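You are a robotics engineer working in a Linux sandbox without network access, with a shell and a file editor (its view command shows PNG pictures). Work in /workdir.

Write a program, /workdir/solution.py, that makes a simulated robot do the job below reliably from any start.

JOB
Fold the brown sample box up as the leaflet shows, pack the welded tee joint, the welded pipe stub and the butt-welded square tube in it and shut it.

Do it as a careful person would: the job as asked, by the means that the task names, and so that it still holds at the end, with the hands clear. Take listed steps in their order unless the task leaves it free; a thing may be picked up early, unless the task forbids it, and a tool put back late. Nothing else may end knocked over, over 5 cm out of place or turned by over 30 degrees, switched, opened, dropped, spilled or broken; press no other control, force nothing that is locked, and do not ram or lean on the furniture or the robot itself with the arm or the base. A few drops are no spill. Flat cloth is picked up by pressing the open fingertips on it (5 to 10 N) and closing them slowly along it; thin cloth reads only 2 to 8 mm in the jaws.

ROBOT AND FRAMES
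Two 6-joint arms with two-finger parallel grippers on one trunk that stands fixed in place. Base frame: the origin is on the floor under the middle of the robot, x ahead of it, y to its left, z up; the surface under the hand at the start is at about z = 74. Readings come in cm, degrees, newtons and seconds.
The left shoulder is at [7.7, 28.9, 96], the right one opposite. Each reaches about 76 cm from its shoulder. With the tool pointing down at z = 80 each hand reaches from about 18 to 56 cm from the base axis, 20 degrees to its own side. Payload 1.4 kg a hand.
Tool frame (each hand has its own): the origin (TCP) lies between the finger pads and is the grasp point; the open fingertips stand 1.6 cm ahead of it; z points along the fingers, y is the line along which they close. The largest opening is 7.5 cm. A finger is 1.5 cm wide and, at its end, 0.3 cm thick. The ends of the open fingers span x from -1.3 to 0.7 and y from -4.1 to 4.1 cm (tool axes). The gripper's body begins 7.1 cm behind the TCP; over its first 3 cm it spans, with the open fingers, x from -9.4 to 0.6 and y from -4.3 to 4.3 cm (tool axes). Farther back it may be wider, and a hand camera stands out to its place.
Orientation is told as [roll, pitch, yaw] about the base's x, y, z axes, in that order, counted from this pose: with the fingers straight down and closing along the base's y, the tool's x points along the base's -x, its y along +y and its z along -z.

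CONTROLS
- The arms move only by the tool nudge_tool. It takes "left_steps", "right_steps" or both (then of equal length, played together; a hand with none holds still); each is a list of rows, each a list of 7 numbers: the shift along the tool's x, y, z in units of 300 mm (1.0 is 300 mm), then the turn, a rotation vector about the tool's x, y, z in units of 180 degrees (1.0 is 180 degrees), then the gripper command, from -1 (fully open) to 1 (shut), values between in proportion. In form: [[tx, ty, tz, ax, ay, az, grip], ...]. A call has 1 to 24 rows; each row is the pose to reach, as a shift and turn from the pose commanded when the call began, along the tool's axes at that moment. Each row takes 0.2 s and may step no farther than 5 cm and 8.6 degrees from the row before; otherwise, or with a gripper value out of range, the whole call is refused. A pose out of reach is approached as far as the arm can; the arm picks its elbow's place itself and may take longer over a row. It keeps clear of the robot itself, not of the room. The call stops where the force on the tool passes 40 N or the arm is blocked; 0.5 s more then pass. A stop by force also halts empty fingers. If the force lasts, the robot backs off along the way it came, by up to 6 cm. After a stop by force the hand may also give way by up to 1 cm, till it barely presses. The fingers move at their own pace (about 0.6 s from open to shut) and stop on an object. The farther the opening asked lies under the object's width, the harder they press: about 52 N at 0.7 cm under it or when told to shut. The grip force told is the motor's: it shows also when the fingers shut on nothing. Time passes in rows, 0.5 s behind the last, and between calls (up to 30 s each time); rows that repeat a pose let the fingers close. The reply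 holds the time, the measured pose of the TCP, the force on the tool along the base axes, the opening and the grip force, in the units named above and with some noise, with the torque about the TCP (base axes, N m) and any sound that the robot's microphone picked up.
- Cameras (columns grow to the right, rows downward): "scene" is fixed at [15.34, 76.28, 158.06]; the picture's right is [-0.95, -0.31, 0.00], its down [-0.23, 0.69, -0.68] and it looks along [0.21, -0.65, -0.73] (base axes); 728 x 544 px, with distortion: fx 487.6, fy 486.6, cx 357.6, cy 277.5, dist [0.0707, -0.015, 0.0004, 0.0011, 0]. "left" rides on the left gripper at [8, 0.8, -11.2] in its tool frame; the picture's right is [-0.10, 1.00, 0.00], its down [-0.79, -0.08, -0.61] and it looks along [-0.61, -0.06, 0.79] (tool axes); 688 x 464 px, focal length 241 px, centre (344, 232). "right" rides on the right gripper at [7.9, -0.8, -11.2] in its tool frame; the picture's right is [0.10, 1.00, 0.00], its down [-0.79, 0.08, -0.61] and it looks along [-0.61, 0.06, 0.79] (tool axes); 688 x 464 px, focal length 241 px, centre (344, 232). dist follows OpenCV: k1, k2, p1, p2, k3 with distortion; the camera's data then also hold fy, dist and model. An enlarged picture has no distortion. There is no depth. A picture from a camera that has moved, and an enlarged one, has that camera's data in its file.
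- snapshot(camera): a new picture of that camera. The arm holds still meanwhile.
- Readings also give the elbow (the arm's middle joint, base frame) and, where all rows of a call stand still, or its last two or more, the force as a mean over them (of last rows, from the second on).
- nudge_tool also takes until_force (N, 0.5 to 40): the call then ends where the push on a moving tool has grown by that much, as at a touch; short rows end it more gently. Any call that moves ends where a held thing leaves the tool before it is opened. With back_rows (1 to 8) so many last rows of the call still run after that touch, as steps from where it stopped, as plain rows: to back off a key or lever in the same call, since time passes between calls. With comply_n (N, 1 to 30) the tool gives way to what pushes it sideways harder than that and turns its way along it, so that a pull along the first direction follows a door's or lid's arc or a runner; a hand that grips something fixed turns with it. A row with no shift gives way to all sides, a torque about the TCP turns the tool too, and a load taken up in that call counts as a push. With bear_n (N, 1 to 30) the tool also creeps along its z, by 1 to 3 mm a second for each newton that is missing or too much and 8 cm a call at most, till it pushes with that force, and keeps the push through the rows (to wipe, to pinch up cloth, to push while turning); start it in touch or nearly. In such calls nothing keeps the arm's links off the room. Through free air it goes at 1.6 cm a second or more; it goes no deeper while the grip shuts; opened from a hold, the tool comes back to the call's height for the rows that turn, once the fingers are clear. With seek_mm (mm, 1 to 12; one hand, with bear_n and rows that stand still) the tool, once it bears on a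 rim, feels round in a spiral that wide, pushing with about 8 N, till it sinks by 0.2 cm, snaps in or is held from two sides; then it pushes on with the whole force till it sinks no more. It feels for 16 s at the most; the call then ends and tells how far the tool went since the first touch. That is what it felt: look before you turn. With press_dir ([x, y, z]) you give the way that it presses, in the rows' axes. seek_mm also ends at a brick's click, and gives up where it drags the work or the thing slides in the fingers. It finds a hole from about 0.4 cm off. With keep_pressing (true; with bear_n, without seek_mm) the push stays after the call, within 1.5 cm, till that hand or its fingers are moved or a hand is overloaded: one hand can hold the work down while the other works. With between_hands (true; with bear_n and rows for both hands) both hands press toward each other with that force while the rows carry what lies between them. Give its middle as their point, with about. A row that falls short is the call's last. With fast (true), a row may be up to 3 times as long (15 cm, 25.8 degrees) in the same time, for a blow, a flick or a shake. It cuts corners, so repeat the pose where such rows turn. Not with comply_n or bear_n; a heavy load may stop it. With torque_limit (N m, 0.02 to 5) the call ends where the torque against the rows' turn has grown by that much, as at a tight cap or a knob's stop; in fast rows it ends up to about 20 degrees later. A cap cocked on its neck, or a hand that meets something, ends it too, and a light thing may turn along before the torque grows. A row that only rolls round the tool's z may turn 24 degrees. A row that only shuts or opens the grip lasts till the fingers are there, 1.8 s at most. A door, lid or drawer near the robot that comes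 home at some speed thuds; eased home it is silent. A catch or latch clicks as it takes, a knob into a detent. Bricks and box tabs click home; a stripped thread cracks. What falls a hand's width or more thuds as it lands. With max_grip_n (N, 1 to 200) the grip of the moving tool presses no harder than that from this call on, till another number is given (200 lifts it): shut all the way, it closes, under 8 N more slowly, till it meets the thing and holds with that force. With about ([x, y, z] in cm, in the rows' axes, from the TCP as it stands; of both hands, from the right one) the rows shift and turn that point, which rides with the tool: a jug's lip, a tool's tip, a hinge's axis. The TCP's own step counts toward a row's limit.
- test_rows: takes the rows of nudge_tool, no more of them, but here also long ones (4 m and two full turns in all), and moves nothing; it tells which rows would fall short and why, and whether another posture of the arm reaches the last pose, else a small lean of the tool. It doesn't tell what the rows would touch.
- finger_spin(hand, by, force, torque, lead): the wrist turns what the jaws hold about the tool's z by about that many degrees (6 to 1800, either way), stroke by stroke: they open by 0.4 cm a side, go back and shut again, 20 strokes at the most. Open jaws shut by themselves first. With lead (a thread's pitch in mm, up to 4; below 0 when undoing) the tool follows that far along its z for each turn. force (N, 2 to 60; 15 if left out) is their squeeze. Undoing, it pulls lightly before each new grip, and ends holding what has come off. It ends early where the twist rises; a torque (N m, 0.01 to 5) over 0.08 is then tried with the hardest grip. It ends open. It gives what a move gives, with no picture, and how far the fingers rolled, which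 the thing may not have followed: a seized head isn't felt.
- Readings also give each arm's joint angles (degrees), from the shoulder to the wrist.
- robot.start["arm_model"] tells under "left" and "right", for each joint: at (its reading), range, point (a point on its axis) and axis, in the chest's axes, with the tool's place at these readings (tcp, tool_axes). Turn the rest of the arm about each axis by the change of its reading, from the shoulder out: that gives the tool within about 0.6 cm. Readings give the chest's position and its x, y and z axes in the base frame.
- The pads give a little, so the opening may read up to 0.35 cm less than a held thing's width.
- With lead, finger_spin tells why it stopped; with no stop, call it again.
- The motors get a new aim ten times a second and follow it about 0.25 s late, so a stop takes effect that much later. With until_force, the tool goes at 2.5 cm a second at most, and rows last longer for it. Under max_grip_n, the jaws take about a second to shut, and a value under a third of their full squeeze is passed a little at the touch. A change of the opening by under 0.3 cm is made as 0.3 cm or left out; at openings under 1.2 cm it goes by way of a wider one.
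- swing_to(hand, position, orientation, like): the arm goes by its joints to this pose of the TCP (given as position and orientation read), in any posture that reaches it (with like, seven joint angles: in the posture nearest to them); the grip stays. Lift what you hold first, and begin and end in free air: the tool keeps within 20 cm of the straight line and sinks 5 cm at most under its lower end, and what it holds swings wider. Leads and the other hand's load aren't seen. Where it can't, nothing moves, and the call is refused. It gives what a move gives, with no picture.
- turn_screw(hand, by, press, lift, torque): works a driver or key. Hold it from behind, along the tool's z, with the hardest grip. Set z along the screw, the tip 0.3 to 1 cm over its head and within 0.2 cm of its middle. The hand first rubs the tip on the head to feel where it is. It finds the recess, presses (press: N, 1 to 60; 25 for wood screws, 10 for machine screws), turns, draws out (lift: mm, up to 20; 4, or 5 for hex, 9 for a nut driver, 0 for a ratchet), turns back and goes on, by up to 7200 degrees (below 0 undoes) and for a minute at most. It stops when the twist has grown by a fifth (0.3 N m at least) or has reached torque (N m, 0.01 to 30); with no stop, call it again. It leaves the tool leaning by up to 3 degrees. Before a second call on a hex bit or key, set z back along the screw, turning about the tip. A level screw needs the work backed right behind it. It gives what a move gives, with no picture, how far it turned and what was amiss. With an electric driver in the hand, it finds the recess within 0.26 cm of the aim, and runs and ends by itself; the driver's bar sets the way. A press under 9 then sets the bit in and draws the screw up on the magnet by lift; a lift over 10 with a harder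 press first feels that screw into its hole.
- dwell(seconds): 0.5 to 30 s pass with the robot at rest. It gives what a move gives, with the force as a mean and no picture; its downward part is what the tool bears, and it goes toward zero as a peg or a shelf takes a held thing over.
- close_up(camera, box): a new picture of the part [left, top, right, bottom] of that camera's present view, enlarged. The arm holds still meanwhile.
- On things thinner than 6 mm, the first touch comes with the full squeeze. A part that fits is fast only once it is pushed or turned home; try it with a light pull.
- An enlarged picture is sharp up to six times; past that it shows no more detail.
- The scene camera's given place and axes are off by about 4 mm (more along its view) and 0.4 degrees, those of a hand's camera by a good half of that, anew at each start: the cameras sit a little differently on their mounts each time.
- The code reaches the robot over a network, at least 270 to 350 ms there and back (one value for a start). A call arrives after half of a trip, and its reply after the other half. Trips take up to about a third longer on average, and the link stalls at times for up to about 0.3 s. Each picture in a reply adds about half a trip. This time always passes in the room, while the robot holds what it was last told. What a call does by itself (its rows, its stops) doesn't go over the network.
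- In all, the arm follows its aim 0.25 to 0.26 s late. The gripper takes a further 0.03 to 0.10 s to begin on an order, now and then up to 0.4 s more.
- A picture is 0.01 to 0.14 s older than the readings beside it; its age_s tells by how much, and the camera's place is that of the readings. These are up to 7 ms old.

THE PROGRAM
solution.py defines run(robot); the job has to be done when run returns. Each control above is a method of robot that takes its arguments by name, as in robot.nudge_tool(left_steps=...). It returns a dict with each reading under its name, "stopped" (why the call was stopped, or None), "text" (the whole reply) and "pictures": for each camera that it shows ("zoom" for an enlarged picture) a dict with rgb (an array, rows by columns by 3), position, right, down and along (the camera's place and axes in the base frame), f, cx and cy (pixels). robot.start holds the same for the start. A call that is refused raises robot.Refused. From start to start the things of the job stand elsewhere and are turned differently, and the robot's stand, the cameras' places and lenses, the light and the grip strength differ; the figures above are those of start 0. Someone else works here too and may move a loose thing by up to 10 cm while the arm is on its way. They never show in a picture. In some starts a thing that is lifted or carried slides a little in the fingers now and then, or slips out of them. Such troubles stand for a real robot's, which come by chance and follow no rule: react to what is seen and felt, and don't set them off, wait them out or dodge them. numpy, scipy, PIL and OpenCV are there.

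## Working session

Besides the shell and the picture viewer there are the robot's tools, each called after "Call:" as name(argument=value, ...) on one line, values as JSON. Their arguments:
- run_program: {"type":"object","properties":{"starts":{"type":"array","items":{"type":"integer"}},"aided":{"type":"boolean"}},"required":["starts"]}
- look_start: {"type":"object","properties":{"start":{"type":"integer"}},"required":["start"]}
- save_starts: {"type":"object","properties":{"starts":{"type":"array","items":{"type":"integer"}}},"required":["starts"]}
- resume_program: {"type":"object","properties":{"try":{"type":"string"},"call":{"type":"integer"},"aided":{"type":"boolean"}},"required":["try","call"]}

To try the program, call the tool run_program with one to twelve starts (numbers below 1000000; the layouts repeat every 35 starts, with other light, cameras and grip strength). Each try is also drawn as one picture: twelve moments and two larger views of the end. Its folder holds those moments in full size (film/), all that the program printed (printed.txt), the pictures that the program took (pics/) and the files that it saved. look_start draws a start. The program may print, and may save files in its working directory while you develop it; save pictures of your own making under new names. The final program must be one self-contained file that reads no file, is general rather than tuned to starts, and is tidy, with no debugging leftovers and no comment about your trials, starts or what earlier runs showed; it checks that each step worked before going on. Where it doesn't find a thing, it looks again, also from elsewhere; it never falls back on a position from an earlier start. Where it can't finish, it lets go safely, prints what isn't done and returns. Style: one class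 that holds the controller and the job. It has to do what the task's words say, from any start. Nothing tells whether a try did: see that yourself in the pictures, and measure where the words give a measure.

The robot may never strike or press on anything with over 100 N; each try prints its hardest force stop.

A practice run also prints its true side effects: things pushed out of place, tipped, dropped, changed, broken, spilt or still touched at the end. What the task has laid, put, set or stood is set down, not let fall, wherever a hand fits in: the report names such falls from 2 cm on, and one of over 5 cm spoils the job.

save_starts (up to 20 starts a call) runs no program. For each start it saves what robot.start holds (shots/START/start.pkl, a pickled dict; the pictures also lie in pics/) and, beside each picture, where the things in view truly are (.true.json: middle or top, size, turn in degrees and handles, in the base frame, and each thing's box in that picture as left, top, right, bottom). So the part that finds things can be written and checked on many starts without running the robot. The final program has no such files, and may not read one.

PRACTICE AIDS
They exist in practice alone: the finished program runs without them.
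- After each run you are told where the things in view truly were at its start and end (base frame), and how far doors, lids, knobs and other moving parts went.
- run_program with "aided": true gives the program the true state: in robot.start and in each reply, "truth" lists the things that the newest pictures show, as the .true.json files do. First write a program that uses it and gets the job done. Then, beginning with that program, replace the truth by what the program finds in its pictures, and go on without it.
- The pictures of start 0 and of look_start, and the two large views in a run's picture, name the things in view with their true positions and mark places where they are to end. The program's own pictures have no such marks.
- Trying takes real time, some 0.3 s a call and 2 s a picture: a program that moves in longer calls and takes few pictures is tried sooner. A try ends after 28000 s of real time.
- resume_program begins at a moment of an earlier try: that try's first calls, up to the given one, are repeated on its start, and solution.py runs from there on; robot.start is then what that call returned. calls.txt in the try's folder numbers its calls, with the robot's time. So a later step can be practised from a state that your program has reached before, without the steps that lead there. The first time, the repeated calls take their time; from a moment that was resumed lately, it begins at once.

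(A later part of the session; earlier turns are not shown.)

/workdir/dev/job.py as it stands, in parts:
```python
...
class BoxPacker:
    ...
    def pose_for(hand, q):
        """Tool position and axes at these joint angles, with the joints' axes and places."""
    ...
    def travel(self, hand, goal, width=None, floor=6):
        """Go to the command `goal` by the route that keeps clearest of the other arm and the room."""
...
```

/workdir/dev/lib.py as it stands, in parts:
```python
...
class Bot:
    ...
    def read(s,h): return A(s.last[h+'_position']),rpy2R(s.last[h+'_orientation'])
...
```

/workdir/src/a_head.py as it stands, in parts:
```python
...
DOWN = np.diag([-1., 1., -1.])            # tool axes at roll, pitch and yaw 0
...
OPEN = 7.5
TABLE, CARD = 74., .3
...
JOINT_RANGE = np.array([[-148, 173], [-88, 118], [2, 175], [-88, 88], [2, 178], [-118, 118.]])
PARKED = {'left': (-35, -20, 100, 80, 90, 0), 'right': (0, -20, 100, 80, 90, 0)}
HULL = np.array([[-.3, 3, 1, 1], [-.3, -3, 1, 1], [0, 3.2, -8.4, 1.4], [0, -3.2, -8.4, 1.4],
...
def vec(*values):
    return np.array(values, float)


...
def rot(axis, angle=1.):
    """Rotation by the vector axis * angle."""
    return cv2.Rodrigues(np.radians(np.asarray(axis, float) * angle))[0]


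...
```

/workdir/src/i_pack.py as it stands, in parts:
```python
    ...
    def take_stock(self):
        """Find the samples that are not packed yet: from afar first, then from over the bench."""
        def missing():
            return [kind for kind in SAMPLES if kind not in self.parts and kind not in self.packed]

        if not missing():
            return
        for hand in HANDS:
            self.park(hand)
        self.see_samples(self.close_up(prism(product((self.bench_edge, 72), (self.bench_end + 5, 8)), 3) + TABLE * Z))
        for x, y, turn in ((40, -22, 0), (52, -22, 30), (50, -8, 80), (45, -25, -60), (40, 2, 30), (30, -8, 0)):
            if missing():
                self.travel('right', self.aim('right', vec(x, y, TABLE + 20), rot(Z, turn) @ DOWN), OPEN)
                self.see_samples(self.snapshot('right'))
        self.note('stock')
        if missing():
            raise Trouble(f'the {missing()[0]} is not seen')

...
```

Call:
run_program(starts=[27], aided=true)

```text
start 27: the program ran to its end; ended at 129 s after 80 calls; force stops 0; side effects: none; picture: runs/083_start27/film.png
truly, at the start (base frame, cm): brown sample box middle [42.6, 14.8, 74.1], turned 8.0 degrees; welded tee joint middle [27.0, -19.1, 75.3], turned 24.0 degrees; brown sample box inside top [42.5, 15.0, 74.3], turned 8.0 degrees; welded pipe stub middle [38.2, -19.8, 75.3], turned 172.0 degrees; butt-welded square tube middle [48.7, -13.4, 75.2], turned 116.0 degrees; brown sample box inner wall middle [44.8, -2.3, 74.1], turned to -0.0 degrees (shut 90.0, open 0.0); brown sample box left front ear middle [31.4, 2.0, 74.1], turned to -0.0 degrees (shut 90.0, open 0.0); brown sample box wall top middle [44.4, 0.7, 74.1], turned to -0.0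 degrees (shut 90.0, open 0.0); brown sample box left side middle [29.9, 13.2, 74.1], turned to 0.0 degrees (shut 90.0, open 0.0); brown sample box front wall middle [44.1, 3.6, 74.1], turned to -0.0 degrees (shut 90.0, open 0.0); brown sample box left back ear middle [28.4, 24.3, 74.1], turned to 0.0 degrees (shut 90.0, open 0.0); brown sample box back wall middle [41.1, 26.1, 74.1], turned to -0.0 degrees (shut 90.0, open 0.0); brown sample box right front ear middle [56.7, 5.4, 74.1], turned to -0.0 degrees (shut 90.0, open 0.0); brown sample box left lid wing middle [27.9, 35.6, 74.1], turned to 0.0 degrees (shut 90.0, open 0.0); brown sample box right side middle [55.3, 16.5, 74.1], turned to 0.0 degrees (shut 90.0, open 0.0); brown sample box lid middle [39.6, 36.8, 74.1], turned to 0.0 degrees (shut 90.0, open 0.0)
truly, at the end (base frame, cm): brown sample box middle [42.6, 14.8, 74.1], turned 8.0 degrees; welded tee joint middle [27.0, -19.1, 75.3], turned 24.0 degrees; brown sample box inside top [42.5, 15.0, 74.3], turned 8.0 degrees; welded pipe stub middle [38.2, -19.8, 75.3], turned 172.0 degrees; butt-welded square tube middle [48.7, -13.4, 75.2], turned 116.0 degrees; brown sample box inner wall middle [44.8, -2.3, 74.1], turned to -0.0 degrees (shut 90.0, open 0.0); brown sample box wall top middle [44.4, 0.7, 74.1], turned to -0.0 degrees (shut 90.0, open 0.0); brown sample box left front ear middle [31.4, 2.0, 74.1], turned to -0.0 degrees (shut 90.0, open 0.0); brown sample box front wall middle [44.1, 3.6, 74.1], turned to -0.0 degrees (shut 90.0, open 0.0); brown sample box left lid wing middle [27.9, 35.6, 74.1], turned to 0.0 degrees (shut 90.0, open 0.0); brown sample box lid flap middle [38.3, 47.0, 74.1], turned to 0.0 degrees (shut 90.0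, open 0.0); brown sample box lid middle [39.6, 36.8, 74.1], turned to 0.0 degrees (shut 90.0, open 0.0); brown sample box left back ear middle [28.4, 24.3, 74.1], turned to 0.0 degrees (shut 90.0, open 0.0); brown sample box right front ear middle [56.7, 5.4, 74.1], turned to -0.0 degrees (shut 90.0, open 0.0); brown sample box back wall middle [41.1, 26.1, 74.1], turned to -0.0 degrees (shut 90.0, open 0.0); brown sample box left side middle [29.9, 13.2, 74.1], turned to 0.0 degrees (shut 90.0, open 0.0)
truly, parts that move: brown sample box inner wall turns from 90 (shut) to 0 (open) degrees: -0 at the start, -0 to -0 on the way, -0 at the end; brown sample box left front ear turns from 90 (shut) to 0 (open) degrees: -0 at the start, -0 to -0 on the way, -0 at the end; brown sample box wall top turns from 90 (shut) to 0 (open) degrees: -0 at the start, -0 to -0 on the way, -0 at the end; brown sample box left side turns from 90 (shut) to 0 (open) degrees: 0 at the start, 0 to 0 on the way, 0 at the end; brown sample box front wall turns from 90 (shut) to 0 (open) degrees: -0 at the start, -0 to -0 on the way, -0 at the end; brown sample box left back ear turns from 90 (shut) to 0 (open) degrees: 0 at the start, 0 to 0 on the way, 0 at the end; brown sample box back wall turns from 90 (shut) to 0 (open) degrees: -0 at the start, -0 to -0 on the way, -0 at the end; brown sample box right front ear turns from 90 (shut) to 0 (open) degrees: -0 at the start, -0 to -0 on the way, -0 at the end
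move the samples aside: the right hand cannot reach [ 52. -22.  94.]
move the samples aside: the right hand cannot reach [ 52. -22.  94.]
move the samples aside: the right hand cannot reach [ 52. -22.  94.]
move the samples aside: the right hand cannot reach [ 52. -22.  94.]
move the samples aside: the right hand cannot reach [ 52. -22.  94.]
move the samples aside: the right hand cannot reach [ 52. -22.  94.]
move the samples aside: the right hand cannot reach [ 52. -22.  94.]
move the samples aside: the right hand cannot reach [ 52. -22.  94.]
move the samples aside: the right hand cannot reach [ 52. -22.  94.]
move the samples aside: the right hand cannot reach [ 52. -22.  94.]
NOT DONE move the samples aside no attempt worked
```

```bash
cd /workdir && ls runs/083_start27/pics | head -20; python3 dev/mont.py 083_start27 'pics/*' 2 700 3 4 5 6 7 8 2>&1 | tail -3; cat dev/mont.py
```

```text
000_left.json
000_left.png
000_right.json
000_right.png
000_scene.json
000_scene.png
004_scene.json
004_scene.png
005_left.json
005_left.png
006_right.json
006_right.png
007_zoom.json
007_zoom.png
010_right.json
010_right.png
015_zoom.json
015_zoom.png
016_right.json
016_right.png
    i=cv2.imread(f); i=cv2.resize(i,(w,int(i.shape[0]*w/i.shape[1])),interpolation=cv2.INTER_AREA); cv2.putText(i,f.split('/')[-1][:8],(3,14),0,.5,(0,255,255),1); I.append(i)
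                                           ^^^^^^^
AttributeError: 'NoneType' object has no attribute 'shape'
import sys,cv2,glob,numpy as np
# usage: mont.py RUN pattern cols width [first last]
run,pat,cols,w=sys.argv[1],sys.argv[2],int(sys.argv[3]),int(sys.argv[4])
d=glob.glob(f'/workdir/runs/{run}*')[0]
F=sorted(glob.glob(f'{d}/{pat}'))
if len(sys.argv)>5: F=[F[int(i)] for i in sys.argv[5:]]
I=[]
for f in F:
    i=cv2.imread(f); i=cv2.resize(i,(w,int(i.shape[0]*w/i.shape[1])),interpolation=cv2.INTER_AREA); cv2.putText(i,f.split('/')[-1][:8],(3,14),0,.5,(0,255,255),1); I.append(i)
h=max(i.shape[0] for i in I); I=[cv2.copyMakeBorder(i,0,h-i.shape[0],0,0,0) for i in I]
while len(I)%cols: I.append(0*I[0])
cv2.imwrite('/tmp/a.png',np.vstack([np.hstack(I[k:k+cols]) for k in range(0,len(I),cols)]))
```

```bash
cd /workdir && python3 dev/mont.py 083_start27 'pics/*.png' 2 700 3 4 5 6 7 9
```

```text
(no output)
```

View /tmp/a.png

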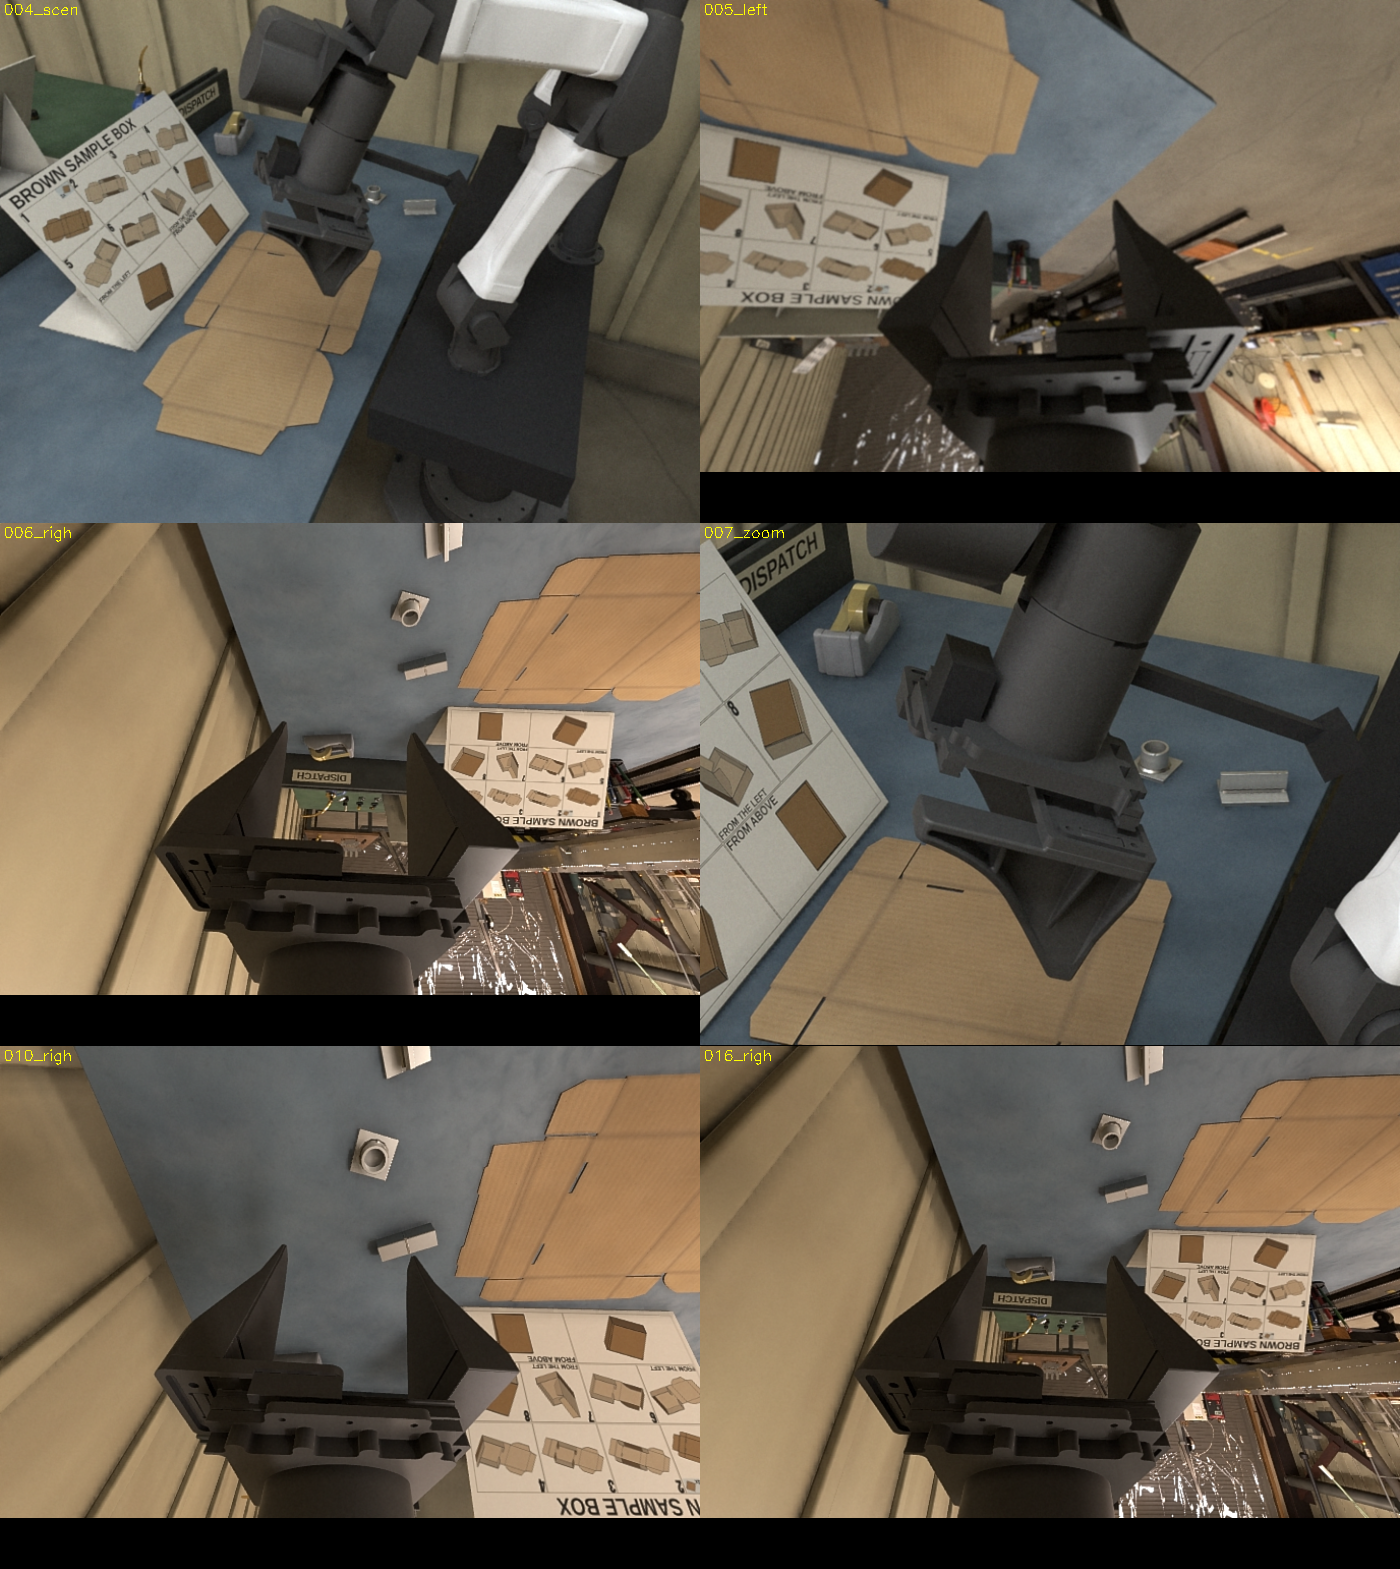

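```bash
cd /workdir && cat /tmp/dryall.txt | cut -c1-330; python3 - <<'EOF'
def sub(f,a,b,cnt=1):
    s=open(f).read(); assert a in s,(f,a); open(f,'w').write(s.replace(a,b,cnt))
sub('src/a_head.py',"PARKED = {'left': (-35,","PARKED = {'left': (-85,")
sub('src/i_pack.py',"""        for x, y, turn in ((40, -22, 0), (52, -22, 30), (50, -8, 80), (45, -25, -60), (40, 2, 30), (30, -8, 0)):
            if missing():
                self.travel('right', self.aim('right', vec(x, y, TABLE + 20), rot(Z, turn) @ DOWN), OPEN)
""","""        for heading, joints in product((10, 35, -10), ((12, 100, 48), (25, 85, 40), (0, 115, 57))):
            if missing():
                self.travel('right', self.pose_for('right', (heading, *joints, 90, 0))[:2], OPEN)
""")
EOF
```

```text
0: calls 468 slides 5 low [] warns 1 ['229 gap 12.8 joint 41 plat 0.9'] []
1: calls 450 slides 6 low [] warns 0 [] []
2: calls 432 slides 4 low [] warns 1 ['416 gap 4.0 joint 19 plat -0.8'] []
3: calls 466 slides 6 low [] warns 0 [] []
4: calls 496 slides 8 low [] warns 1 ['480 gap 3.8 joint 15 plat 0.4'] []
5: calls 461 slides 7 low [] warns 1 ['453 gap -0.2 joint 9 plat 3.7'] []
6: calls 522 slides 11 low [2.9] warns 1 ['514 gap -0.2 joint 13 plat 7.5'] []
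7: calls 439 slides 4 low [] warns 1 ['423 gap 3.8 joint 11 plat -0.7'] []
8: calls 509 slides 8 low [] warns 1 ['501 gap -0.4 joint 16 plat 4.5'] []
9: calls 418 slides 3 low [] warns 1 ['402 gap 3.9 joint 12 plat -0.1'] []
10: calls 472 slides 6 low [] warns 2 ['464 gap -1.2 joint 6 plat 1.5', '465 gap 0.3 joint 11 plat 1.8'] []
11: calls 466 slides 5 low [] warns 1 ['450 gap 3.7 joint 10 plat -0.9'] []
12: calls 456 slides 6 low [] warns 3 ['32 gap 43.7 joint 29 plat 0.1', '33 gap 43.7 joint 8 plat 0.1'] []
13: calls 507 slides 11 low [2.7, 2.9] warns 1 ['499 gap -0.5 joint 14 plat 4.5'] []
14: calls 458 slides 7 low [] warns 1 ['442 gap 3.8 joint 15 plat 0.2'] []
15: calls 440 slides 5 low [] warns 5 ['208 gap 12.0 joint 45 plat 0.9', '225 gap -0.1 joint 12 plat 27.4'] []
16: calls 442 slides 5 low [] warns 1 ['202 gap 12.8 joint 42 plat 0.9'] []
17: calls 463 slides 5 low [2.1] warns 2 ['350 gap 1.3 joint 14 plat -0.3', '352 gap 1.7 joint 14 plat -0.3'] []
18: calls 136 slides 0 low [] warns 0 [] ['NOT DONE move the samples aside no attempt worked']
19: calls 427 slides 6 low [] warns 1 ['411 gap 4.0 joint 12 plat -0.1'] []
20: calls 464 slides 5 low [] warns 1 ['456 gap -0.4 joint 12 plat 3.7'] []
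21: calls 455 slides 5 low [] warns 1 ['447 gap -0.4 joint 15 plat 4.5'] []
22: calls 454 slides 6 low [] warns 2 ['231 gap 0.5 joint 28 plat 25.5', '233 gap 0.5 joint 16 plat 8.2'] []
23: calls 495 slides 8 low [] warns 1 ['487 gap 0.3 joint 17 plat 6.0'] []
24: calls 450 slides 5 low [] warns 1 ['434 gap 3.7 joint 8 plat -0.9'] []
25: calls 461 slides 5 low [2.4] warns 0 [] []
26: calls 460 slides 5 low [] warns 0 [] []
27: calls 441 slides 5 low [] warns 0 [] []
28: calls 460 slides 5 low [] warns 3 ['32 gap 45.5 joint 22 plat 0.1', '33 gap 46.1 joint 8 plat 0.1'] []
29: calls 455 slides 5 low [2.7] warns 1 ['439 gap 3.7 joint 9 plat -0.9'] []
30: calls 500 slides 9 low [] warns 0 [] []
31: calls 500 slides 10 low [] warns 1 ['492 gap -0.4 joint 13 plat 4.5'] []
32: calls 411 slides 6 low [-103.5, -103.5, -103.5, -103.5, -103.5, -103.5, -103.5, -103.5, -103.5, -103.5] warns 0 [] ['NOT DONE raise the back wall no attempt worked', 'raise the back wall: the box cannot be brought within reach']
33: calls 441 slides 4 low [] warns 6 ['32 gap 44.5 joint 26 plat 0.1', '33 gap 44.5 joint 8 plat 0.1'] []
34: calls 423 slides 4 low [] warns 6 ['180 gap 10.7 joint 43 plat 0.9', '197 gap -0.1 joint 23 plat 22.8'] []
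```

Call:
run_program(starts=[27], aided=true)

```text
start 27: the program ran to its end; ended at 1331 s after 520 calls; force stops 0; side effects: sample box front is still touched; sample box inner is still touched; sample box right back ear is still touched; picture: runs/084_start27/film.png
truly, at the start (base frame, cm): brown sample box middle [42.6, 14.8, 74.1], turned 8.0 degrees; welded tee joint middle [27.0, -19.1, 75.3], turned 24.0 degrees; brown sample box inside top [42.5, 15.0, 74.3], turned 8.0 degrees; welded pipe stub middle [38.2, -19.8, 75.3], turned 172.0 degrees; butt-welded square tube middle [48.7, -13.4, 75.2], turned 116.0 degrees; brown sample box inner wall middle [44.8, -2.3, 74.1], turned to -0.0 degrees (shut 90.0, open 0.0); brown sample box left front ear middle [31.4, 2.0, 74.1], turned to -0.0 degrees (shut 90.0, open 0.0); brown sample box wall top middle [44.4, 0.7, 74.1], turned to -0.0 degrees (shut 90.0, open 0.0); brown sample box left side middle [29.9, 13.2, 74.1], turned to 0.0 degrees (shut 90.0, open 0.0); brown sample box front wall middle [44.1, 3.6, 74.1], turned to -0.0 degrees (shut 90.0, open 0.0); brown sample box left back ear middle [28.4, 24.3, 74.1], turned to 0.0 degrees (shut 90.0, open 0.0); brown sample box back wall middle [41.1, 26.1, 74.1], turned to -0.0 degrees (shut 90.0, open 0.0); brown sample box right front ear middle [56.7, 5.4, 74.1], turned to -0.0 degrees (shut 90.0, open 0.0); brown sample box left lid wing middle [27.9, 35.6, 74.1], turned to 0.0 degrees (shut 90.0, open 0.0); brown sample box right side middle [55.3, 16.5, 74.1], turned to 0.0 degrees (shut 90.0, open 0.0); brown sample box lid middle [39.6, 36.8, 74.1], turned to 0.0 degrees (shut 90.0, open 0.0)
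truly, at the end (base frame, cm): brown sample box middle [38.4, 10.9, 74.1], turned -11.0 degrees; welded tee joint middle [35.3, -33.5, 75.3], turned 0.0 degrees; brown sample box inside top [38.4, 11.0, 74.3], turned -11.0 degrees; welded pipe stub middle [38.2, -19.8, 75.3], turned 172.0 degrees; butt-welded square tube middle [43.9, -30.5, 75.2], turned -180.0 degrees; brown sample box left front ear middle [29.6, 4.2, 76.8], turned to 90.0 degrees (shut 90.0, open 0.0); brown sample box inner wall middle [36.8, 3.0, 77.2], turned to 120.5 degrees (shut 90.0, open 0.0); brown sample box front wall middle [36.7, 2.4, 76.8], turned to 90.5 degrees (shut 90.0, open 0.0); brown sample box wall top middle [36.7, 2.7, 79.6], turned to 58.4 degrees (shut 90.0, open 0.0); brown sample box right back ear middle [47.6, 18.8, 76.7], turned to 65.2 degrees (shut 90.0, open 0.0); brown sample box right side middle [48.3, 8.9, 76.8], turned to 91.7 degrees (shut 90.0, open 0.0); brown sample box back wall middle [40.6, 22.0, 74.2], turned to 0.2 degrees (shut 90.0, open 0.0); brown sample box left side middle [28.4, 12.9, 76.8], turned to 89.5 degrees (shut 90.0, open 0.0); brown sample box left back ear middle [32.9, 20.4, 76.8], turned to 91.5 degrees (shut 90.0, open 0.0); brown sample box right front ear middle [43.7, 1.3, 76.7], turned to 90.0 degrees (shut 90.0, open 0.0); brown sample box lid middle [42.8, 32.6, 74.2], turned to -0.2 degrees (shut 90.0, open 0.0)
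truly, parts that move: brown sample box inner wall turns from 90 (shut) to 0 (open) degrees: -0 at the start, -0.3 to 131.5 on the way, 120.5 at the end; brown sample box left front ear turns from 90 (shut) to 0 (open) degrees: -0 at the start, -10.7 to 151.7 on the way, 90 at the end; brown sample box wall top turns from 90 (shut) to 0 (open) degrees: -0 at the start, -9.4 to 97.8 on the way, 58.4 at the end; brown sample box left side turns from 90 (shut) to 0 (open) degrees: 0 at the start, 0 to 139.6 on the way, 89.5 at the end; brown sample box front wall turns from 90 (shut) to 0 (open) degrees: -0 at the start, -0.1 to 91.1 on the way, 90.5 at the end; brown sample box left back ear turns from 90 (shut) to 0 (open) degrees: 0 at the start, -10.8 to 154.2 on the way, 91.5 at the end; brown sample box back wall turns from 90 (shut) to 0 (open) degrees: -0 at the start, -1 to 5 on the way, 0.2 at the end; brown sample box right front ear turns from 90 (shut) to 0 (open) degrees: -0 at the start, -9.2 to 148.8 on the way, 90 at the end
4] tips [-6.1 -8.8  4.5] [-6.1 -5.6  4.9] z[-0.04  0.11 -0.99] [ 0.5  -0.49 -3.5 ] T: FW=90 WT=9 IW=103 LS=92 LFE=116 LBE=92 RS=92 RFE=90 RBE=72 |38.4,10.8,-11
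[508] r w3.17 g17 F[ 0 -2 24] tips [-6.1 -8.8  4.5] [-6.1 -5.7  4.9] z[-0.04  0.12 -0.99] [ 0.52 -0.78 -3.5 ] T: FW=90 WT=9 IW=103 LS=92 LFE=115 LBE=92 RS=92 RFE=90 RBE=72 |38.4,10.8,-11
[509] r w2.89 g52 F[ 0 -4 23] tips [-6.1 -8.8  4.6] [-6.1 -5.9  4.8] z[-0.06  0.08 -0.99] [ 0.49 -1.22 -3.5 ] T: FW=90 WT=-7 IW=121 LS=92 LFE=110 LBE=92 RS=92 RFE=90 RBE=71 |38.4,10.8,-11
[510] r w2.74 g44 F[-1 -4 22] tips [-6.1 -8.8  4.6] [-6.1 -6.1  4.8] z[-0.05  0.09 -0.99] [ 0.47 -1.62 -3.5 ] T: FW=90 WT=-7 IW=123 LS=92 LFE=109 LBE=92 RS=92 RFE=90 RBE=71 |38.4,10.8,-11
[511] r w2.58 g37 F[-2 -2 23] tips [-6.  -8.8  4.6] [-6.  -6.3  4.8] z[-0.05  0.1  -0.99] [ 0.42 -1.93 -3.5 ] T: FW=90 WT=-7 IW=124 LS=92 LFE=107 LBE=92 RS=92 RFE=90 RBE=71 |38.4,10.8,-11
[512] r w2.39 g51 F[-2 -3 24] tips [-6.  -8.8  4.6] [-6.  -6.5  4.8] z[-0.05  0.1  -0.99] [ 0.3  -2.33 -3.5 ] T: FW=90 WT=-8 IW=127 LS=92 LFE=105 LBE=92 RS=92 RFE=90 RBE=71 |38.4,10.8,-11
[513] r w2.22 g52 F[-2 -3 24] tips [-6.  -8.9  4.6] [-6.  -6.7  4.8] z[-0.05  0.1  -0.99] [ 0.22 -2.5  -3.5 ] T: FW=90 WT=-9 IW=129 LS=92 LFE=103 LBE=92 RS=92 RFE=90 RBE=71 |38.4,10.8,-11
[514] r w2.07 g48 F[-1 -2 24] tips [-6.  -8.9  4.6] [-6.  -6.8  4.8] z[-0.05  0.11 -0.99] [ 0.13 -2.5  -3.5 ] T: FW=90 WT=-9 IW=132 LS=92 LFE=102 LBE=92 RS=92 RFE=90 RBE=71 |38.4,10.8,-11
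MARK rolled call 514 t 1319.3
[515] w 0.8 w1.96 g42 F[ 0 -4 11] tips [-6.1 -8.8  4.8] [-6.1 -6.8  4.8] z[-0.03  0.01 -1.  ] 0 T: FW=90 IW=129 LS=92 LFE=99 LBE=92 RS=92 RFE=90 RBE=71 |38.4,10.8,-11
[516] w 2.4 w2.30 g2 F[-1 -2  3] tips [-6.  -8.9  2.9] [-6.  -6.6  2.9] z[-0.01 -0.03 -1.  ] 0 T: FW=89 WT=30 IW=124 LS=89 LFE=90 LBE=92 RS=92 RFE=90 RBE=67 |38.4,10.8,-11
[517] w 0.8 w1.01 g23 F[-1 -2  4] tips [-6.1 -8.7  2.8] [-6.1 -7.7  2.8] z[-0.01 -0.04 -1.  ] 0 T: FW=91 WT=52 IW=125 LS=89 LFE=90 LBE=92 RS=92 RFE=90 RBE=66 |38.4,10.9,-11
WARN call 519 gap -0.3 joint 13 plat 24.3
NOTE 519 left hand out of reach, approached as far as the arm can: row 3 (row 3: the arm would meet the other arm; short by 2.2 cm and 1.0 degrees)
WARN call 520 gap -0.4 joint 5 plat 24.4
NOTE 520 left hand out of reach, approached as far as the arm can: row 1 (row 1: the arm would meet the other arm; short by 3.9 cm and 0.0 degrees)
roll the front wall: the left arm was stopped on its way
NOT DONE roll the front wall no attempt worked
```

```bash
cd /workdir && grep -v "\] r w" runs/084_start27/printed.txt | cut -c1-175 | head -120
```

```text
[7] stock  T:  |42.6,14.8,8
[9] hover w7.50 g0 F[-1  0  0] square tube (0, 0, 0) [0.28 0.21] 0.0 0.94 T:  |42.6,14.8,8
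[13] taken w2.41 g52 F[-2  0  1] [ 0.06 -0.03  0.19] T:  |42.6,14.8,8
[18] put w2.41 g52 F[-2  0  3] [ 0.02 -0.05  0.08] T:  |42.6,14.8,8
[22] hover w7.50 g0 F[ 2  0 -1] tee joint (180, 0, -15) [0.54 0.31] 0.0 0.77 T:  |42.6,14.8,8
[26] taken w0.44 g52 F[0 0 4] [ 0.55 -0.03  0.54] T:  |42.6,14.8,8
[31] put w0.44 g52 F[-1  0  3] [ 0.06 -0.01 -0.06] T:  |42.6,14.8,8
MARK asidesamples call 33 t 60.3
[33] choose  7.51 [42.16 15.17  7.41]
[33] chose  left ('right side', -5, 1, 143) None 7.51
[43] closed w6.16 g13 F[ 4  1 17] T:  |42.6,14.8,8
STOPPED 44 stopped in row 9 (left hand): the arm was blocked (hand on something o
[44] rolled w4.83 g0 F[ 1 -1 -1] T: RS=7 |42.4,14.8,8
[47] broken  T: RS=7 |42.3,14.8,8
[52] closed w6.31 g14 F[ 7 -1 19] T: RS=7 |42.3,14.8,8
STOPPED 53 stopped in row 9 (left hand): the arm was blocked (hand on something o
[53] rolled w4.83 g0 F[1 0 0] T: RS=15 |40.9,14.8,8
[56] broken  T: RS=15 |40.9,14.8,8
[61] grabbed w0.32 g14 F[3 0 8] 1.52 T: RS=82 |40.8,14.7,8
[63] top w0.29 g11 F[2 0 4] T: RS=140 RFE=-8 RBE=-9 |40.6,14.8,8
[68] swung  T: RS=84 |40.6,14.8,8
[68] choose  6.71 [40.22 15.16  8.06]
[68] chose  left ('left side', 0, 1, 120) None 6.71
[77] closed w5.47 g6 F[-6 -2 21] T: RS=83 |40.4,14.7,8
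[78] rolled w4.77 g0 F[-2  0 11] T: LS=11 RS=83 |40.5,14.8,8
[81] broken  T: LS=11 RS=83 |40.5,14.8,8
[86] closed w5.38 g9 F[-1 -3 19] T: LS=11 RS=83 |40.2,14.7,8
[87] rolled w4.85 g12 F[-6  0 12] T: LS=49 RS=83 |40.2,14.8,8
[90] broken  T: LS=21 RS=83 |40.2,14.8,8
[95] grabbed w0.47 g10 F[-2  0  2] 1.68 T: LS=80 RS=83 |39.7,14.6,8
[97] top w0.38 g6 F[-2  0  2] T: LS=116 RS=83 |40.1,14.5,9
[102] swung  T: LS=64 RS=83 |39.8,14.5,8
[109] over w1.37 g5 F[-3 -2 20] T: LS=136 LFE=-3 LBE=-3 RS=83 |39.8,14.5,8
[112] pressed  T: LS=80 RS=83 |39.8,14.5,8
[119] over w1.73 g5 F[-2 -2 20] T: LS=140 LFE=-11 LBE=-11 RS=83 |39.8,14.6,8
[122] pressed  T: LS=82 RS=83 |39.9,14.6,8
[122] choose  7.97 [39.56 14.98  7.69]
[122] chose  left ('right side', -5, 1, 143) None 7.97
[128] pinched w0.21 g52 F[2 0 1] T: LS=82 RS=85 |39.4,14.5,8
[130] top w0.21 g52 F[0 1 5] T: LS=82 RS=140 RFE=-9 RBE=-9 |38.7,14.7,7
[135] swung  T: LS=82 RS=82 |38.8,14.5,8
[135] choose  8.34 [38.42 14.84  7.31]
[135] chose  left ('right side', 5, -1, 143) None 8.34
[141] pinched w0.21 g52 F[2 0 0] T: LS=82 RS=85 |38.3,14.4,7
[143] top w0.21 g52 F[0 1 6] T: LS=82 RS=140 RFE=-9 RBE=-9 |37.5,14.6,6
[148] swung  T: LS=82 RS=82 |37.6,14.2,7
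MARK upsides call 148 t 457.2
[148] choose  8.74 [37.32 14.62  6.57]
[148] chose  left ('left front ear', 1, 87) None 8.74
[153] pinched w0.21 g51 F[-1  1  0] T: LS=88 RS=82 |36.9,14.1,6
[156] top w0.21 g51 F[ 1 -1  3] T: LS=89 LFE=152 RS=82 |36.9,14.4,6
[161] ear  T: LS=83 LFE=91 RS=82 |37.1,14.6,6
[161] choose  4.61 [ 34.5  19.  -21. ]
[166] pinched w0.21 g52 F[ 2 -2  1] T: LS=83 LFE=91 RS=86 |36.6,14.7,6
[171] slid  T: LS=82 LFE=90 RS=84 |34.0,19.0,-20
[171] choose  8.91 [ 33.68  19.35 -20.19]
[171] chose  left ('right front ear', 1, 87) None 8.91
[177] pinched w0.21 g52 F[2 0 0] T: LS=82 LFE=90 RS=85 |33.5,19.3,-21
[180] top w0.21 g52 F[0 1 5] T: LS=82 LFE=90 RS=85 RFE=149 |33.6,19.5,-22
[185] ear  T: LS=82 LFE=90 RS=84 RFE=89 |33.6,19.4,-22
MARK earsfront call 185 t 562.1
[185] choose  9.0 [ 33.4   19.75 -21.85]
[185] chose  left ('left back ear', -1, 87) None 9.0
[191] pinched w0.21 g52 F[-1  0  1] T: LS=88 LFE=90 RS=84 RFE=89 |33.2,19.5,-22
[194] top w0.21 g52 F[0 0 5] T: LS=89 LFE=90 LBE=154 RS=84 RFE=89 |33.1,19.5,-22
[199] ear  T: LS=83 LFE=90 LBE=92 RS=84 RFE=89 |33.1,19.5,-22
[199] choose  9.0 [ 32.99  19.83 -22.14]
[199] chose  left ('right back ear', -1, 87) None 9.0
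[204] pinched w0.21 g52 F[-1  0  0] T: LS=83 LFE=90 LBE=92 RS=85 RFE=89 |32.7,19.7,-22
[207] top w0.21 g52 F[0 1 4] T: LS=83 LFE=90 LBE=92 RS=85 RFE=89 RBE=149 |32.7,18.6,-18
[212] ear  T: LS=83 LFE=90 LBE=92 RS=84 RFE=89 RBE=89 |32.7,18.6,-18
MARK earsback call 212 t 682.3
[212] choose  4.94 [36. 19. -7.]
[217] pinched w0.21 g52 F[ 2 -1  1] T: LS=83 LFE=90 LBE=92 RS=86 RFE=89 RBE=89 |32.2,18.8,-18
[222] slid  T: LS=83 LFE=90 LBE=92 RS=84 RFE=89 RBE=89 |35.3,18.7,-8
[222] choose  8.21 [35.02 19.04 -8.18]
[222] chose  left ('wall top', 3.3, 1, 90) None 8.21
[230] closed w7.11 g14 F[ 2 -6 21] T: LS=83 LFE=90 LBE=92 RS=84 RFE=89 RBE=89 |35.3,18.5,-8
[231] rolled w5.70 g0 F[ 0 -2  7] T: WT=2 LS=83 LFE=91 LBE=92 RS=84 RFE=89 RBE=89 |35.3,18.7,-8
[234] broken  T: WT=2 LS=83 LFE=91 LBE=92 RS=84 RFE=89 RBE=89 |35.3,18.8,-8
[234] choose  1.05 [39. 13. -7.]
[239] pinched w0.21 g52 F[-1  0  0] T: WT=2 LS=89 LFE=91 LBE=92 RS=84 RFE=89 RBE=89 |34.7,18.9,-8
[244] slid  T: WT=2 LS=83 LFE=91 LBE=92 RS=84 RFE=89 RBE=89 |38.4,13.0,-7
[244] choose  5.33 [38.06 13.35 -6.88]
[244] chose  right (6, 1) (8.5, 270, -15, 30) 5.33
[252] held w0.00 g39 F[ 3  0 21] T: WT=2 LS=83 LFE=91 LBE=92 RS=91 RFE=89 RBE=95 |38.9,12.9,-7
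MARK held call 252 t 769.9
[261] lift w5.81 g3 F[ 0 -8 -1] T: FW=7 WT=14 IW=12 LS=83 LFE=91 LBE=92 RS=91 RFE=88 RBE=95 |38.9,13.0,-7
[262] lift w5.05 g2 F[-4 -7  1] T: FW=20 WT=42 IW=16 LS=83 LFE=91 LBE=92 RS=91 RFE=88 RBE=95 |38.9,13.0,-7
[263] lift w4.48 g1 F[-2 -3  1] T: FW=57 WT=42 IW=14 LS=83 LFE=91 LBE=92 RS=91 RFE=88 RBE=95 |38.9,13.0,-7
[264] lift w3.90 g0 F[-2 -3  0] T: FW=85 WT=36 IW=11 LS=83 LFE=91 LBE=92 RS=91 RFE=89 RBE=95 |38.9,13.0,-7
[268] raised  T: FW=42 WT=20 IW=5 LS=83 LFE=91 LBE=92 RS=91 RFE=89 RBE=95 |38.9,13.0,-7
MARK raised call 268 t 797.0
STOPPED 284 stopped in row 3 (right hand): the held thing left the tool; the comma
MARK rolled call 292 t 837.9
[293] w 0.8 w1.58 g42 F[-6 -8  8] tips [-6.  -8.6  3.3] [-6.  -7.   3.3] z[-0.01 -0.01 -1.  ] 0 T: FW=90 WT=83 IW=81 LS=89 LFE=90 LBE=92 RS=92 RFE=90 RBE=89 |38.9,13.0,-7
NOTE 294 the right forearm leant on something, up to 8 N
[294] w 2.4 w2.41 g1 F[-3 -4  4] tips [-5.9 -8.8  2.7] [-5.9 -6.4  2.6] z[-0.01 -0.02 -1.  ] 0 T: FW=88 WT=86 IW=71 LS=89 LFE=90 LBE=92 RS=92 RFE=90 RBE=89 |38.9,13.0,-7
NOTE 295 the right forearm leant on something, up to 6 N
[295] w 0.8 w1.54 g37 F[3 0 6] tips [-5.9 -8.6  2.8] [-5.9 -7.1  2.7] z[-0.01 -0.02 -1.  ] 0 T: FW=90 WT=76 IW=92 LS=89 LFE=92 LBE=92 RS=91 RFE=92 RBE=90 |38.9,13.0,-7
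WARN call 297 gap -0.5 joint 18 plat 23.9
NOTE 297 left hand out of reach, approached as far as the arm can: row 6 (row 6: the arm would meet the other arm; short by 1.0 cm and 0.0 degrees)
NOTE 297 the right forearm leant on something, up to 6 N
WARN call 298 gap -1.0 joint 7 plat 24.0
NOTE 298 left hand out of reach, approached as far as the arm can: row 1 (row 1: the arm would meet the other arm; short by 4.3 cm and 0.0 degrees)
roll the front wall: the left arm was stopped on its way
WARN call 300 gap -0.9 joint 18 plat 23.8
NOTE 300 left hand out of reach, approached as far as the arm can: row 2 (row 2: the arm would meet the other arm; short by 1.5 cm and 1.0 degrees)
NOTE 302 right hand out of reach, approached as far as the arm can: row 1 (row 1: the arm would meet the other arm; short by 0.4 cm and 1.0 degrees)
WARN call 303 gap -1.1 joint 8 plat 12.5
NOTE 303 left hand out of reach, approached as far as the arm can: row 1 (row 1: the arm would meet the other arm; short by 4.1 cm and 0.0 degrees)
roll the front wall: the left arm was stopped on its way
NOTE 304 the right forearm leant on something, up to 14 N
WARN call 305 gap -0.9 joint 17 plat 22.7
NOTE 305 left hand out of reach, approached as far as the arm can: row 2 (row 2: the arm would meet the other arm; short by 1.4 cm and 0.0 degrees)
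NOTE 305 the right forearm leant on something, up to 5 N
NOTE 306 the right forearm leant on something, up to 6 N
NOTE 307 the right forearm leant on something, up to 5 N
NOTE 308 left hand out of reach, approached as far as the arm can: row 2 (row 2: the arm would meet the other arm; short by 3.4 cm and 0.0 degrees)
NOTE 308 the right forearm leant on something, up to 4 N
```

```bash
cd /workdir && grep "\] r w" runs/084_start27/printed.txt | head -24 | sed 's/LS=/\tLS=/; s/LBE=[0-9]* //; s/RBE=[0-9]* //' | cut -c1-190; grep -n "MARK\|chose\|heard\|roll the" runs/084_start27/printed.txt | tail -n +24 | cut -c1-120; ls runs/084_start27/film
```

```text
[270] r w2.98 g0 F[-1 -1  0] tips [ -6.1 -19.7   5.3] [ -6.1 -16.9   6.3] z[-0.    0.31 -0.95] [ 0.08  0.01 -0.04] T: FW=42 WT=20 IW=5 	LS=83 LFE=91 RS=91 RFE=89 |38.9,13.0,-7
[271] r w3.88 g0 F[-1 -3  0] tips [ -6.  -14.9   7.9] [ -6.  -11.2   9.1] z[-0.    0.31 -0.95] [ 0.07  0.01 -0.08] T: FW=64 WT=22 IW=6 	LS=83 LFE=91 RS=91 RFE=89 |38.9,13.0,-7
[272] r w4.46 g0 F[-1 -3  0] tips [ -5.9 -12.3   8.3] [-6.  -8.1  9.8] z[ 0.    0.33 -0.94] [-0.02 -0.4  -0.3 ] T: FW=82 WT=25 IW=6 	LS=83 LFE=91 RS=91 RFE=89 |38.9,13.0,-7
[273] r w5.04 g0 F[-1 -3  1] tips [ -5.8 -11.3   8. ] [-5.9 -6.6  9.7] z[ 0.01  0.35 -0.94] [-0.15 -0.92 -0.57] T: FW=89 WT=26 IW=7 	LS=83 LFE=91 RS=91 RFE=90 |38.9,13.0,-7
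[274] r w5.04 g0 F[1 1 1] tips [ -5.7 -11.1   7.7] [-5.8 -6.5  9.6] z[ 0.01  0.37 -0.93] [-0.37 -1.51 -0.72] T: FW=89 WT=28 IW=8 	LS=83 LFE=91 RS=91 RFE=90 |38.9,13.0,-7
[275] r w5.05 g0 F[1 1 1] tips [ -5.7 -11.5   7.7] [-5.8 -6.8  9.7] z[ 0.02  0.38 -0.92] [-0.56 -1.86 -0.93] T: FW=87 WT=28 IW=8 	LS=83 LFE=91 RS=91 RFE=90 |38.9,13.0,-7
[276] r w5.05 g0 F[ 1 -2  3] tips [ -5.8 -11.1   6.9] [-5.9 -6.4  8.8] z[ 0.02  0.37 -0.93] [-0.62 -1.63 -0.96] T: FW=90 WT=31 IW=9 	LS=83 LFE=93 RS=91 RFE=90 |38.9,13.0,-7
[277] r w5.05 g0 F[-1 -3  5] tips [ -5.9 -10.8   6.1] [-5.9 -6.   8. ] z[ 0.02  0.36 -0.93] [-0.61 -1.27 -0.98] T: FW=90 WT=40 IW=13 	LS=83 LFE=94 RS=91 RFE=90 |38.9,13.0,-7
[278] r w5.07 g1 F[0 0 7] tips [ -5.9 -10.4   5. ] [-5.9 -5.6  6.7] z[ 0.03  0.35 -0.94] [-0.65 -1.03 -0.85] T: FW=90 WT=59 IW=15 	LS=83 LFE=98 RS=91 RFE=90 |38.9,13.0,-7
[279] r w5.07 g2 F[0 0 5] tips [ -6.  -10.8   3.4] [-6.  -6.   4.8] z[ 0.02  0.29 -0.96] [-0.61 -0.49 -0.07] T: FW=87 WT=94 IW=16 	LS=90 LFE=90 RS=91 RFE=90 |38.9,13.0,-7
[280] r w5.07 g2 F[1 0 5] tips [ -6.  -10.8   3.7] [-6.  -5.9  5. ] z[ 0.02  0.27 -0.96] [-0.55  0.01  0.58] T: FW=86 WT=94 IW=13 	LS=90 LFE=89 RS=91 RFE=90 |38.9,13.0,-7
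[281] r w5.05 g1 F[ 0 -1  5] tips [ -6.1 -10.9   4. ] [-6.  -6.   5.3] z[ 0.02  0.25 -0.97] [-0.46  0.54  1.05] T: FW=85 WT=93 IW=12 	LS=90 LFE=89 RS=91 RFE=89 |38.9,13.0,-7
[282] r w4.50 g1 F[3 1 7] tips [ -6.  -10.5   4. ] [-6.  -6.   4.9] z[ 0.02  0.2  -0.98] [-0.39  0.99  1.13] T: FW=86 WT=92 IW=20 	LS=90 LFE=89 RS=91 RFE=89 |38.9,13.0,-7
[283] r w3.80 g0 F[ 0 -2  7] tips [-6.1 -9.6  4.1] [-6.1 -5.8  4.7] z[ 0.01  0.14 -0.99] [-0.34  1.08  0.76] T: FW=86 WT=92 IW=25 	LS=90 LFE=89 RS=91 RFE=89 |38.9,13.0,-7
[285] r w2.74 g3 F[2 0 8] tips [-6.1 -8.8  4.2] [-6.1 -6.1  4.3] z[ 0.01  0.05 -1.  ] [-0.31  0.95  0.1 ] T: FW=88 WT=97 IW=31 	LS=90 LFE=90 RS=92 RFE=90 |38.9,13.0,-7
[286] r w2.72 g2 F[-1 -2  9] tips [-6.1 -8.8  3.8] [-6.1 -6.1  4. ] z[ 0.01  0.05 -1.  ] [-0.28  0.82 -0.33] T: FW=88 WT=97 IW=37 	LS=90 LFE=90 RS=92 RFE=90 |38.9,13.0,-7
[287] r w1.82 g6 F[-1 -4 10] tips [-6.1 -8.8  3.7] [-6.1 -6.9  3.7] z[ 0.   -0.01 -1.  ] [-0.23  0.7  -1.16] T: FW=89 WT=98 IW=58 	LS=90 LFE=90 RS=92 RFE=90 |38.9,13.0,-7
[288] r w1.84 g7 F[-2 -5 12] tips [-6.1 -8.8  3.3] [-6.1 -6.9  3.3] z[ 0.   -0.01 -1.  ] [-0.17  0.58 -1.66] T: FW=89 WT=97 IW=62 	LS=90 LFE=90 RS=92 RFE=90 |38.9,13.0,-7
[289] r w1.84 g8 F[ 0 -2 12] tips [-6.1 -8.7  3.2] [-6.1 -6.9  3.2] z[-0.   -0.01 -1.  ] [-0.12  0.45 -2.12] T: FW=89 WT=97 IW=62 	LS=90 LFE=90 RS=92 RFE=90 |38.9,13.0,-7
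[290] r w1.73 g50 F[-2 -3 16] tips [-6.1 -8.6  3.2] [-6.1 -6.9  3.2] z[-0. -0. -1.] [-0.11  0.1  -3.07] T: FW=90 WT=91 IW=69 	LS=89 LFE=90 RS=92 RFE=90 |38.9,13.0,-7
[291] r w1.67 g46 F[ 0 -2 20] tips [-6.1 -8.6  3.2] [-6.1 -6.9  3.2] z[-0.    0.01 -1.  ] [-0.09 -0.23 -3.5 ] T: FW=90 WT=88 IW=73 	LS=89 LFE=90 RS=92 RFE=90 |38.9,13.0,-7
[292] r w1.60 g43 F[-2 -3 20] tips [-6.1 -8.7  3.1] [-6.1 -7.1  3.2] z[-0.01  0.02 -1.  ] [-0.07 -0.5  -3.5 ] T: FW=90 WT=85 IW=78 	LS=89 LFE=90 RS=91 RFE=90 |38.9,13.0,-7
[325] r w3.02 g0 F[-1 -4  4] tips [ -6.2 -12.8   5. ] [-6.2 -9.9  5.9] z[-0.02  0.28 -0.96] [ 0.25  0.67 -0.23] T: FW=66 WT=58 IW=51 	LS=84 LFE=104 RS=92 RFE=89 |39.5,11.6,-9
[326] r w3.04 g0 F[-1 -3  5] tips [ -6.2 -11.9   5.1] [-6.2 -9.   6. ] z[-0.02  0.29 -0.96] [ 0.38  0.72 -0.56] T: FW=75 WT=59 IW=49 	LS=87 LFE=116 RS=92 RFE=89 |39.5,11.6,-9
175:MARK rolled call 335 t 925.7
189:roll the front wall: the left arm was stopped on its way
193:roll the front wall: the left arm was stopped on its way
197:roll the front wall: the left arm was stopped on its way
203:[359] chose  right (2, 1) (-8.5, 270, 15, 30) 2.15
205:MARK held call 365 t 999.0
206:MARK raised call 365 t 999.0
218:MARK rolled call 377 t 1019.3
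255:[405] chose  right (6, 1) (8.5, 270, -15, 30) 4.66
257:MARK held call 412 t 1094.2
258:MARK raised call 412 t 1094.2
269:MARK rolled call 423 t 1114.0
276:roll the front wall: the left arm was stopped on its way
281:[438] chose  right (2, 1) (-8.5, 270, 15, 30) 2.15
283:MARK held call 444 t 1171.0
284:MARK raised call 444 t 1171.0
299:MARK rolled call 459 t 1197.7
335:roll the front wall: the box is not seen
340:[494] chose  right (6, 1) (8.5, 270, -15, 30) 5.93
342:MARK held call 500 t 1295.7
343:MARK raised call 500 t 1295.7
357:MARK rolled call 514 t 1319.3
365:roll the front wall: the left arm was stopped on its way
366:NOT DONE roll the front wall no attempt worked
00_0s.png
01_35s.png
02_76s.png
03_101s.png
04_177s.png
05_252s.png
06_411s.png
07_617s.png
08_882s.png
09_1045s.png
10_1225s.png
11_1331s.png
```

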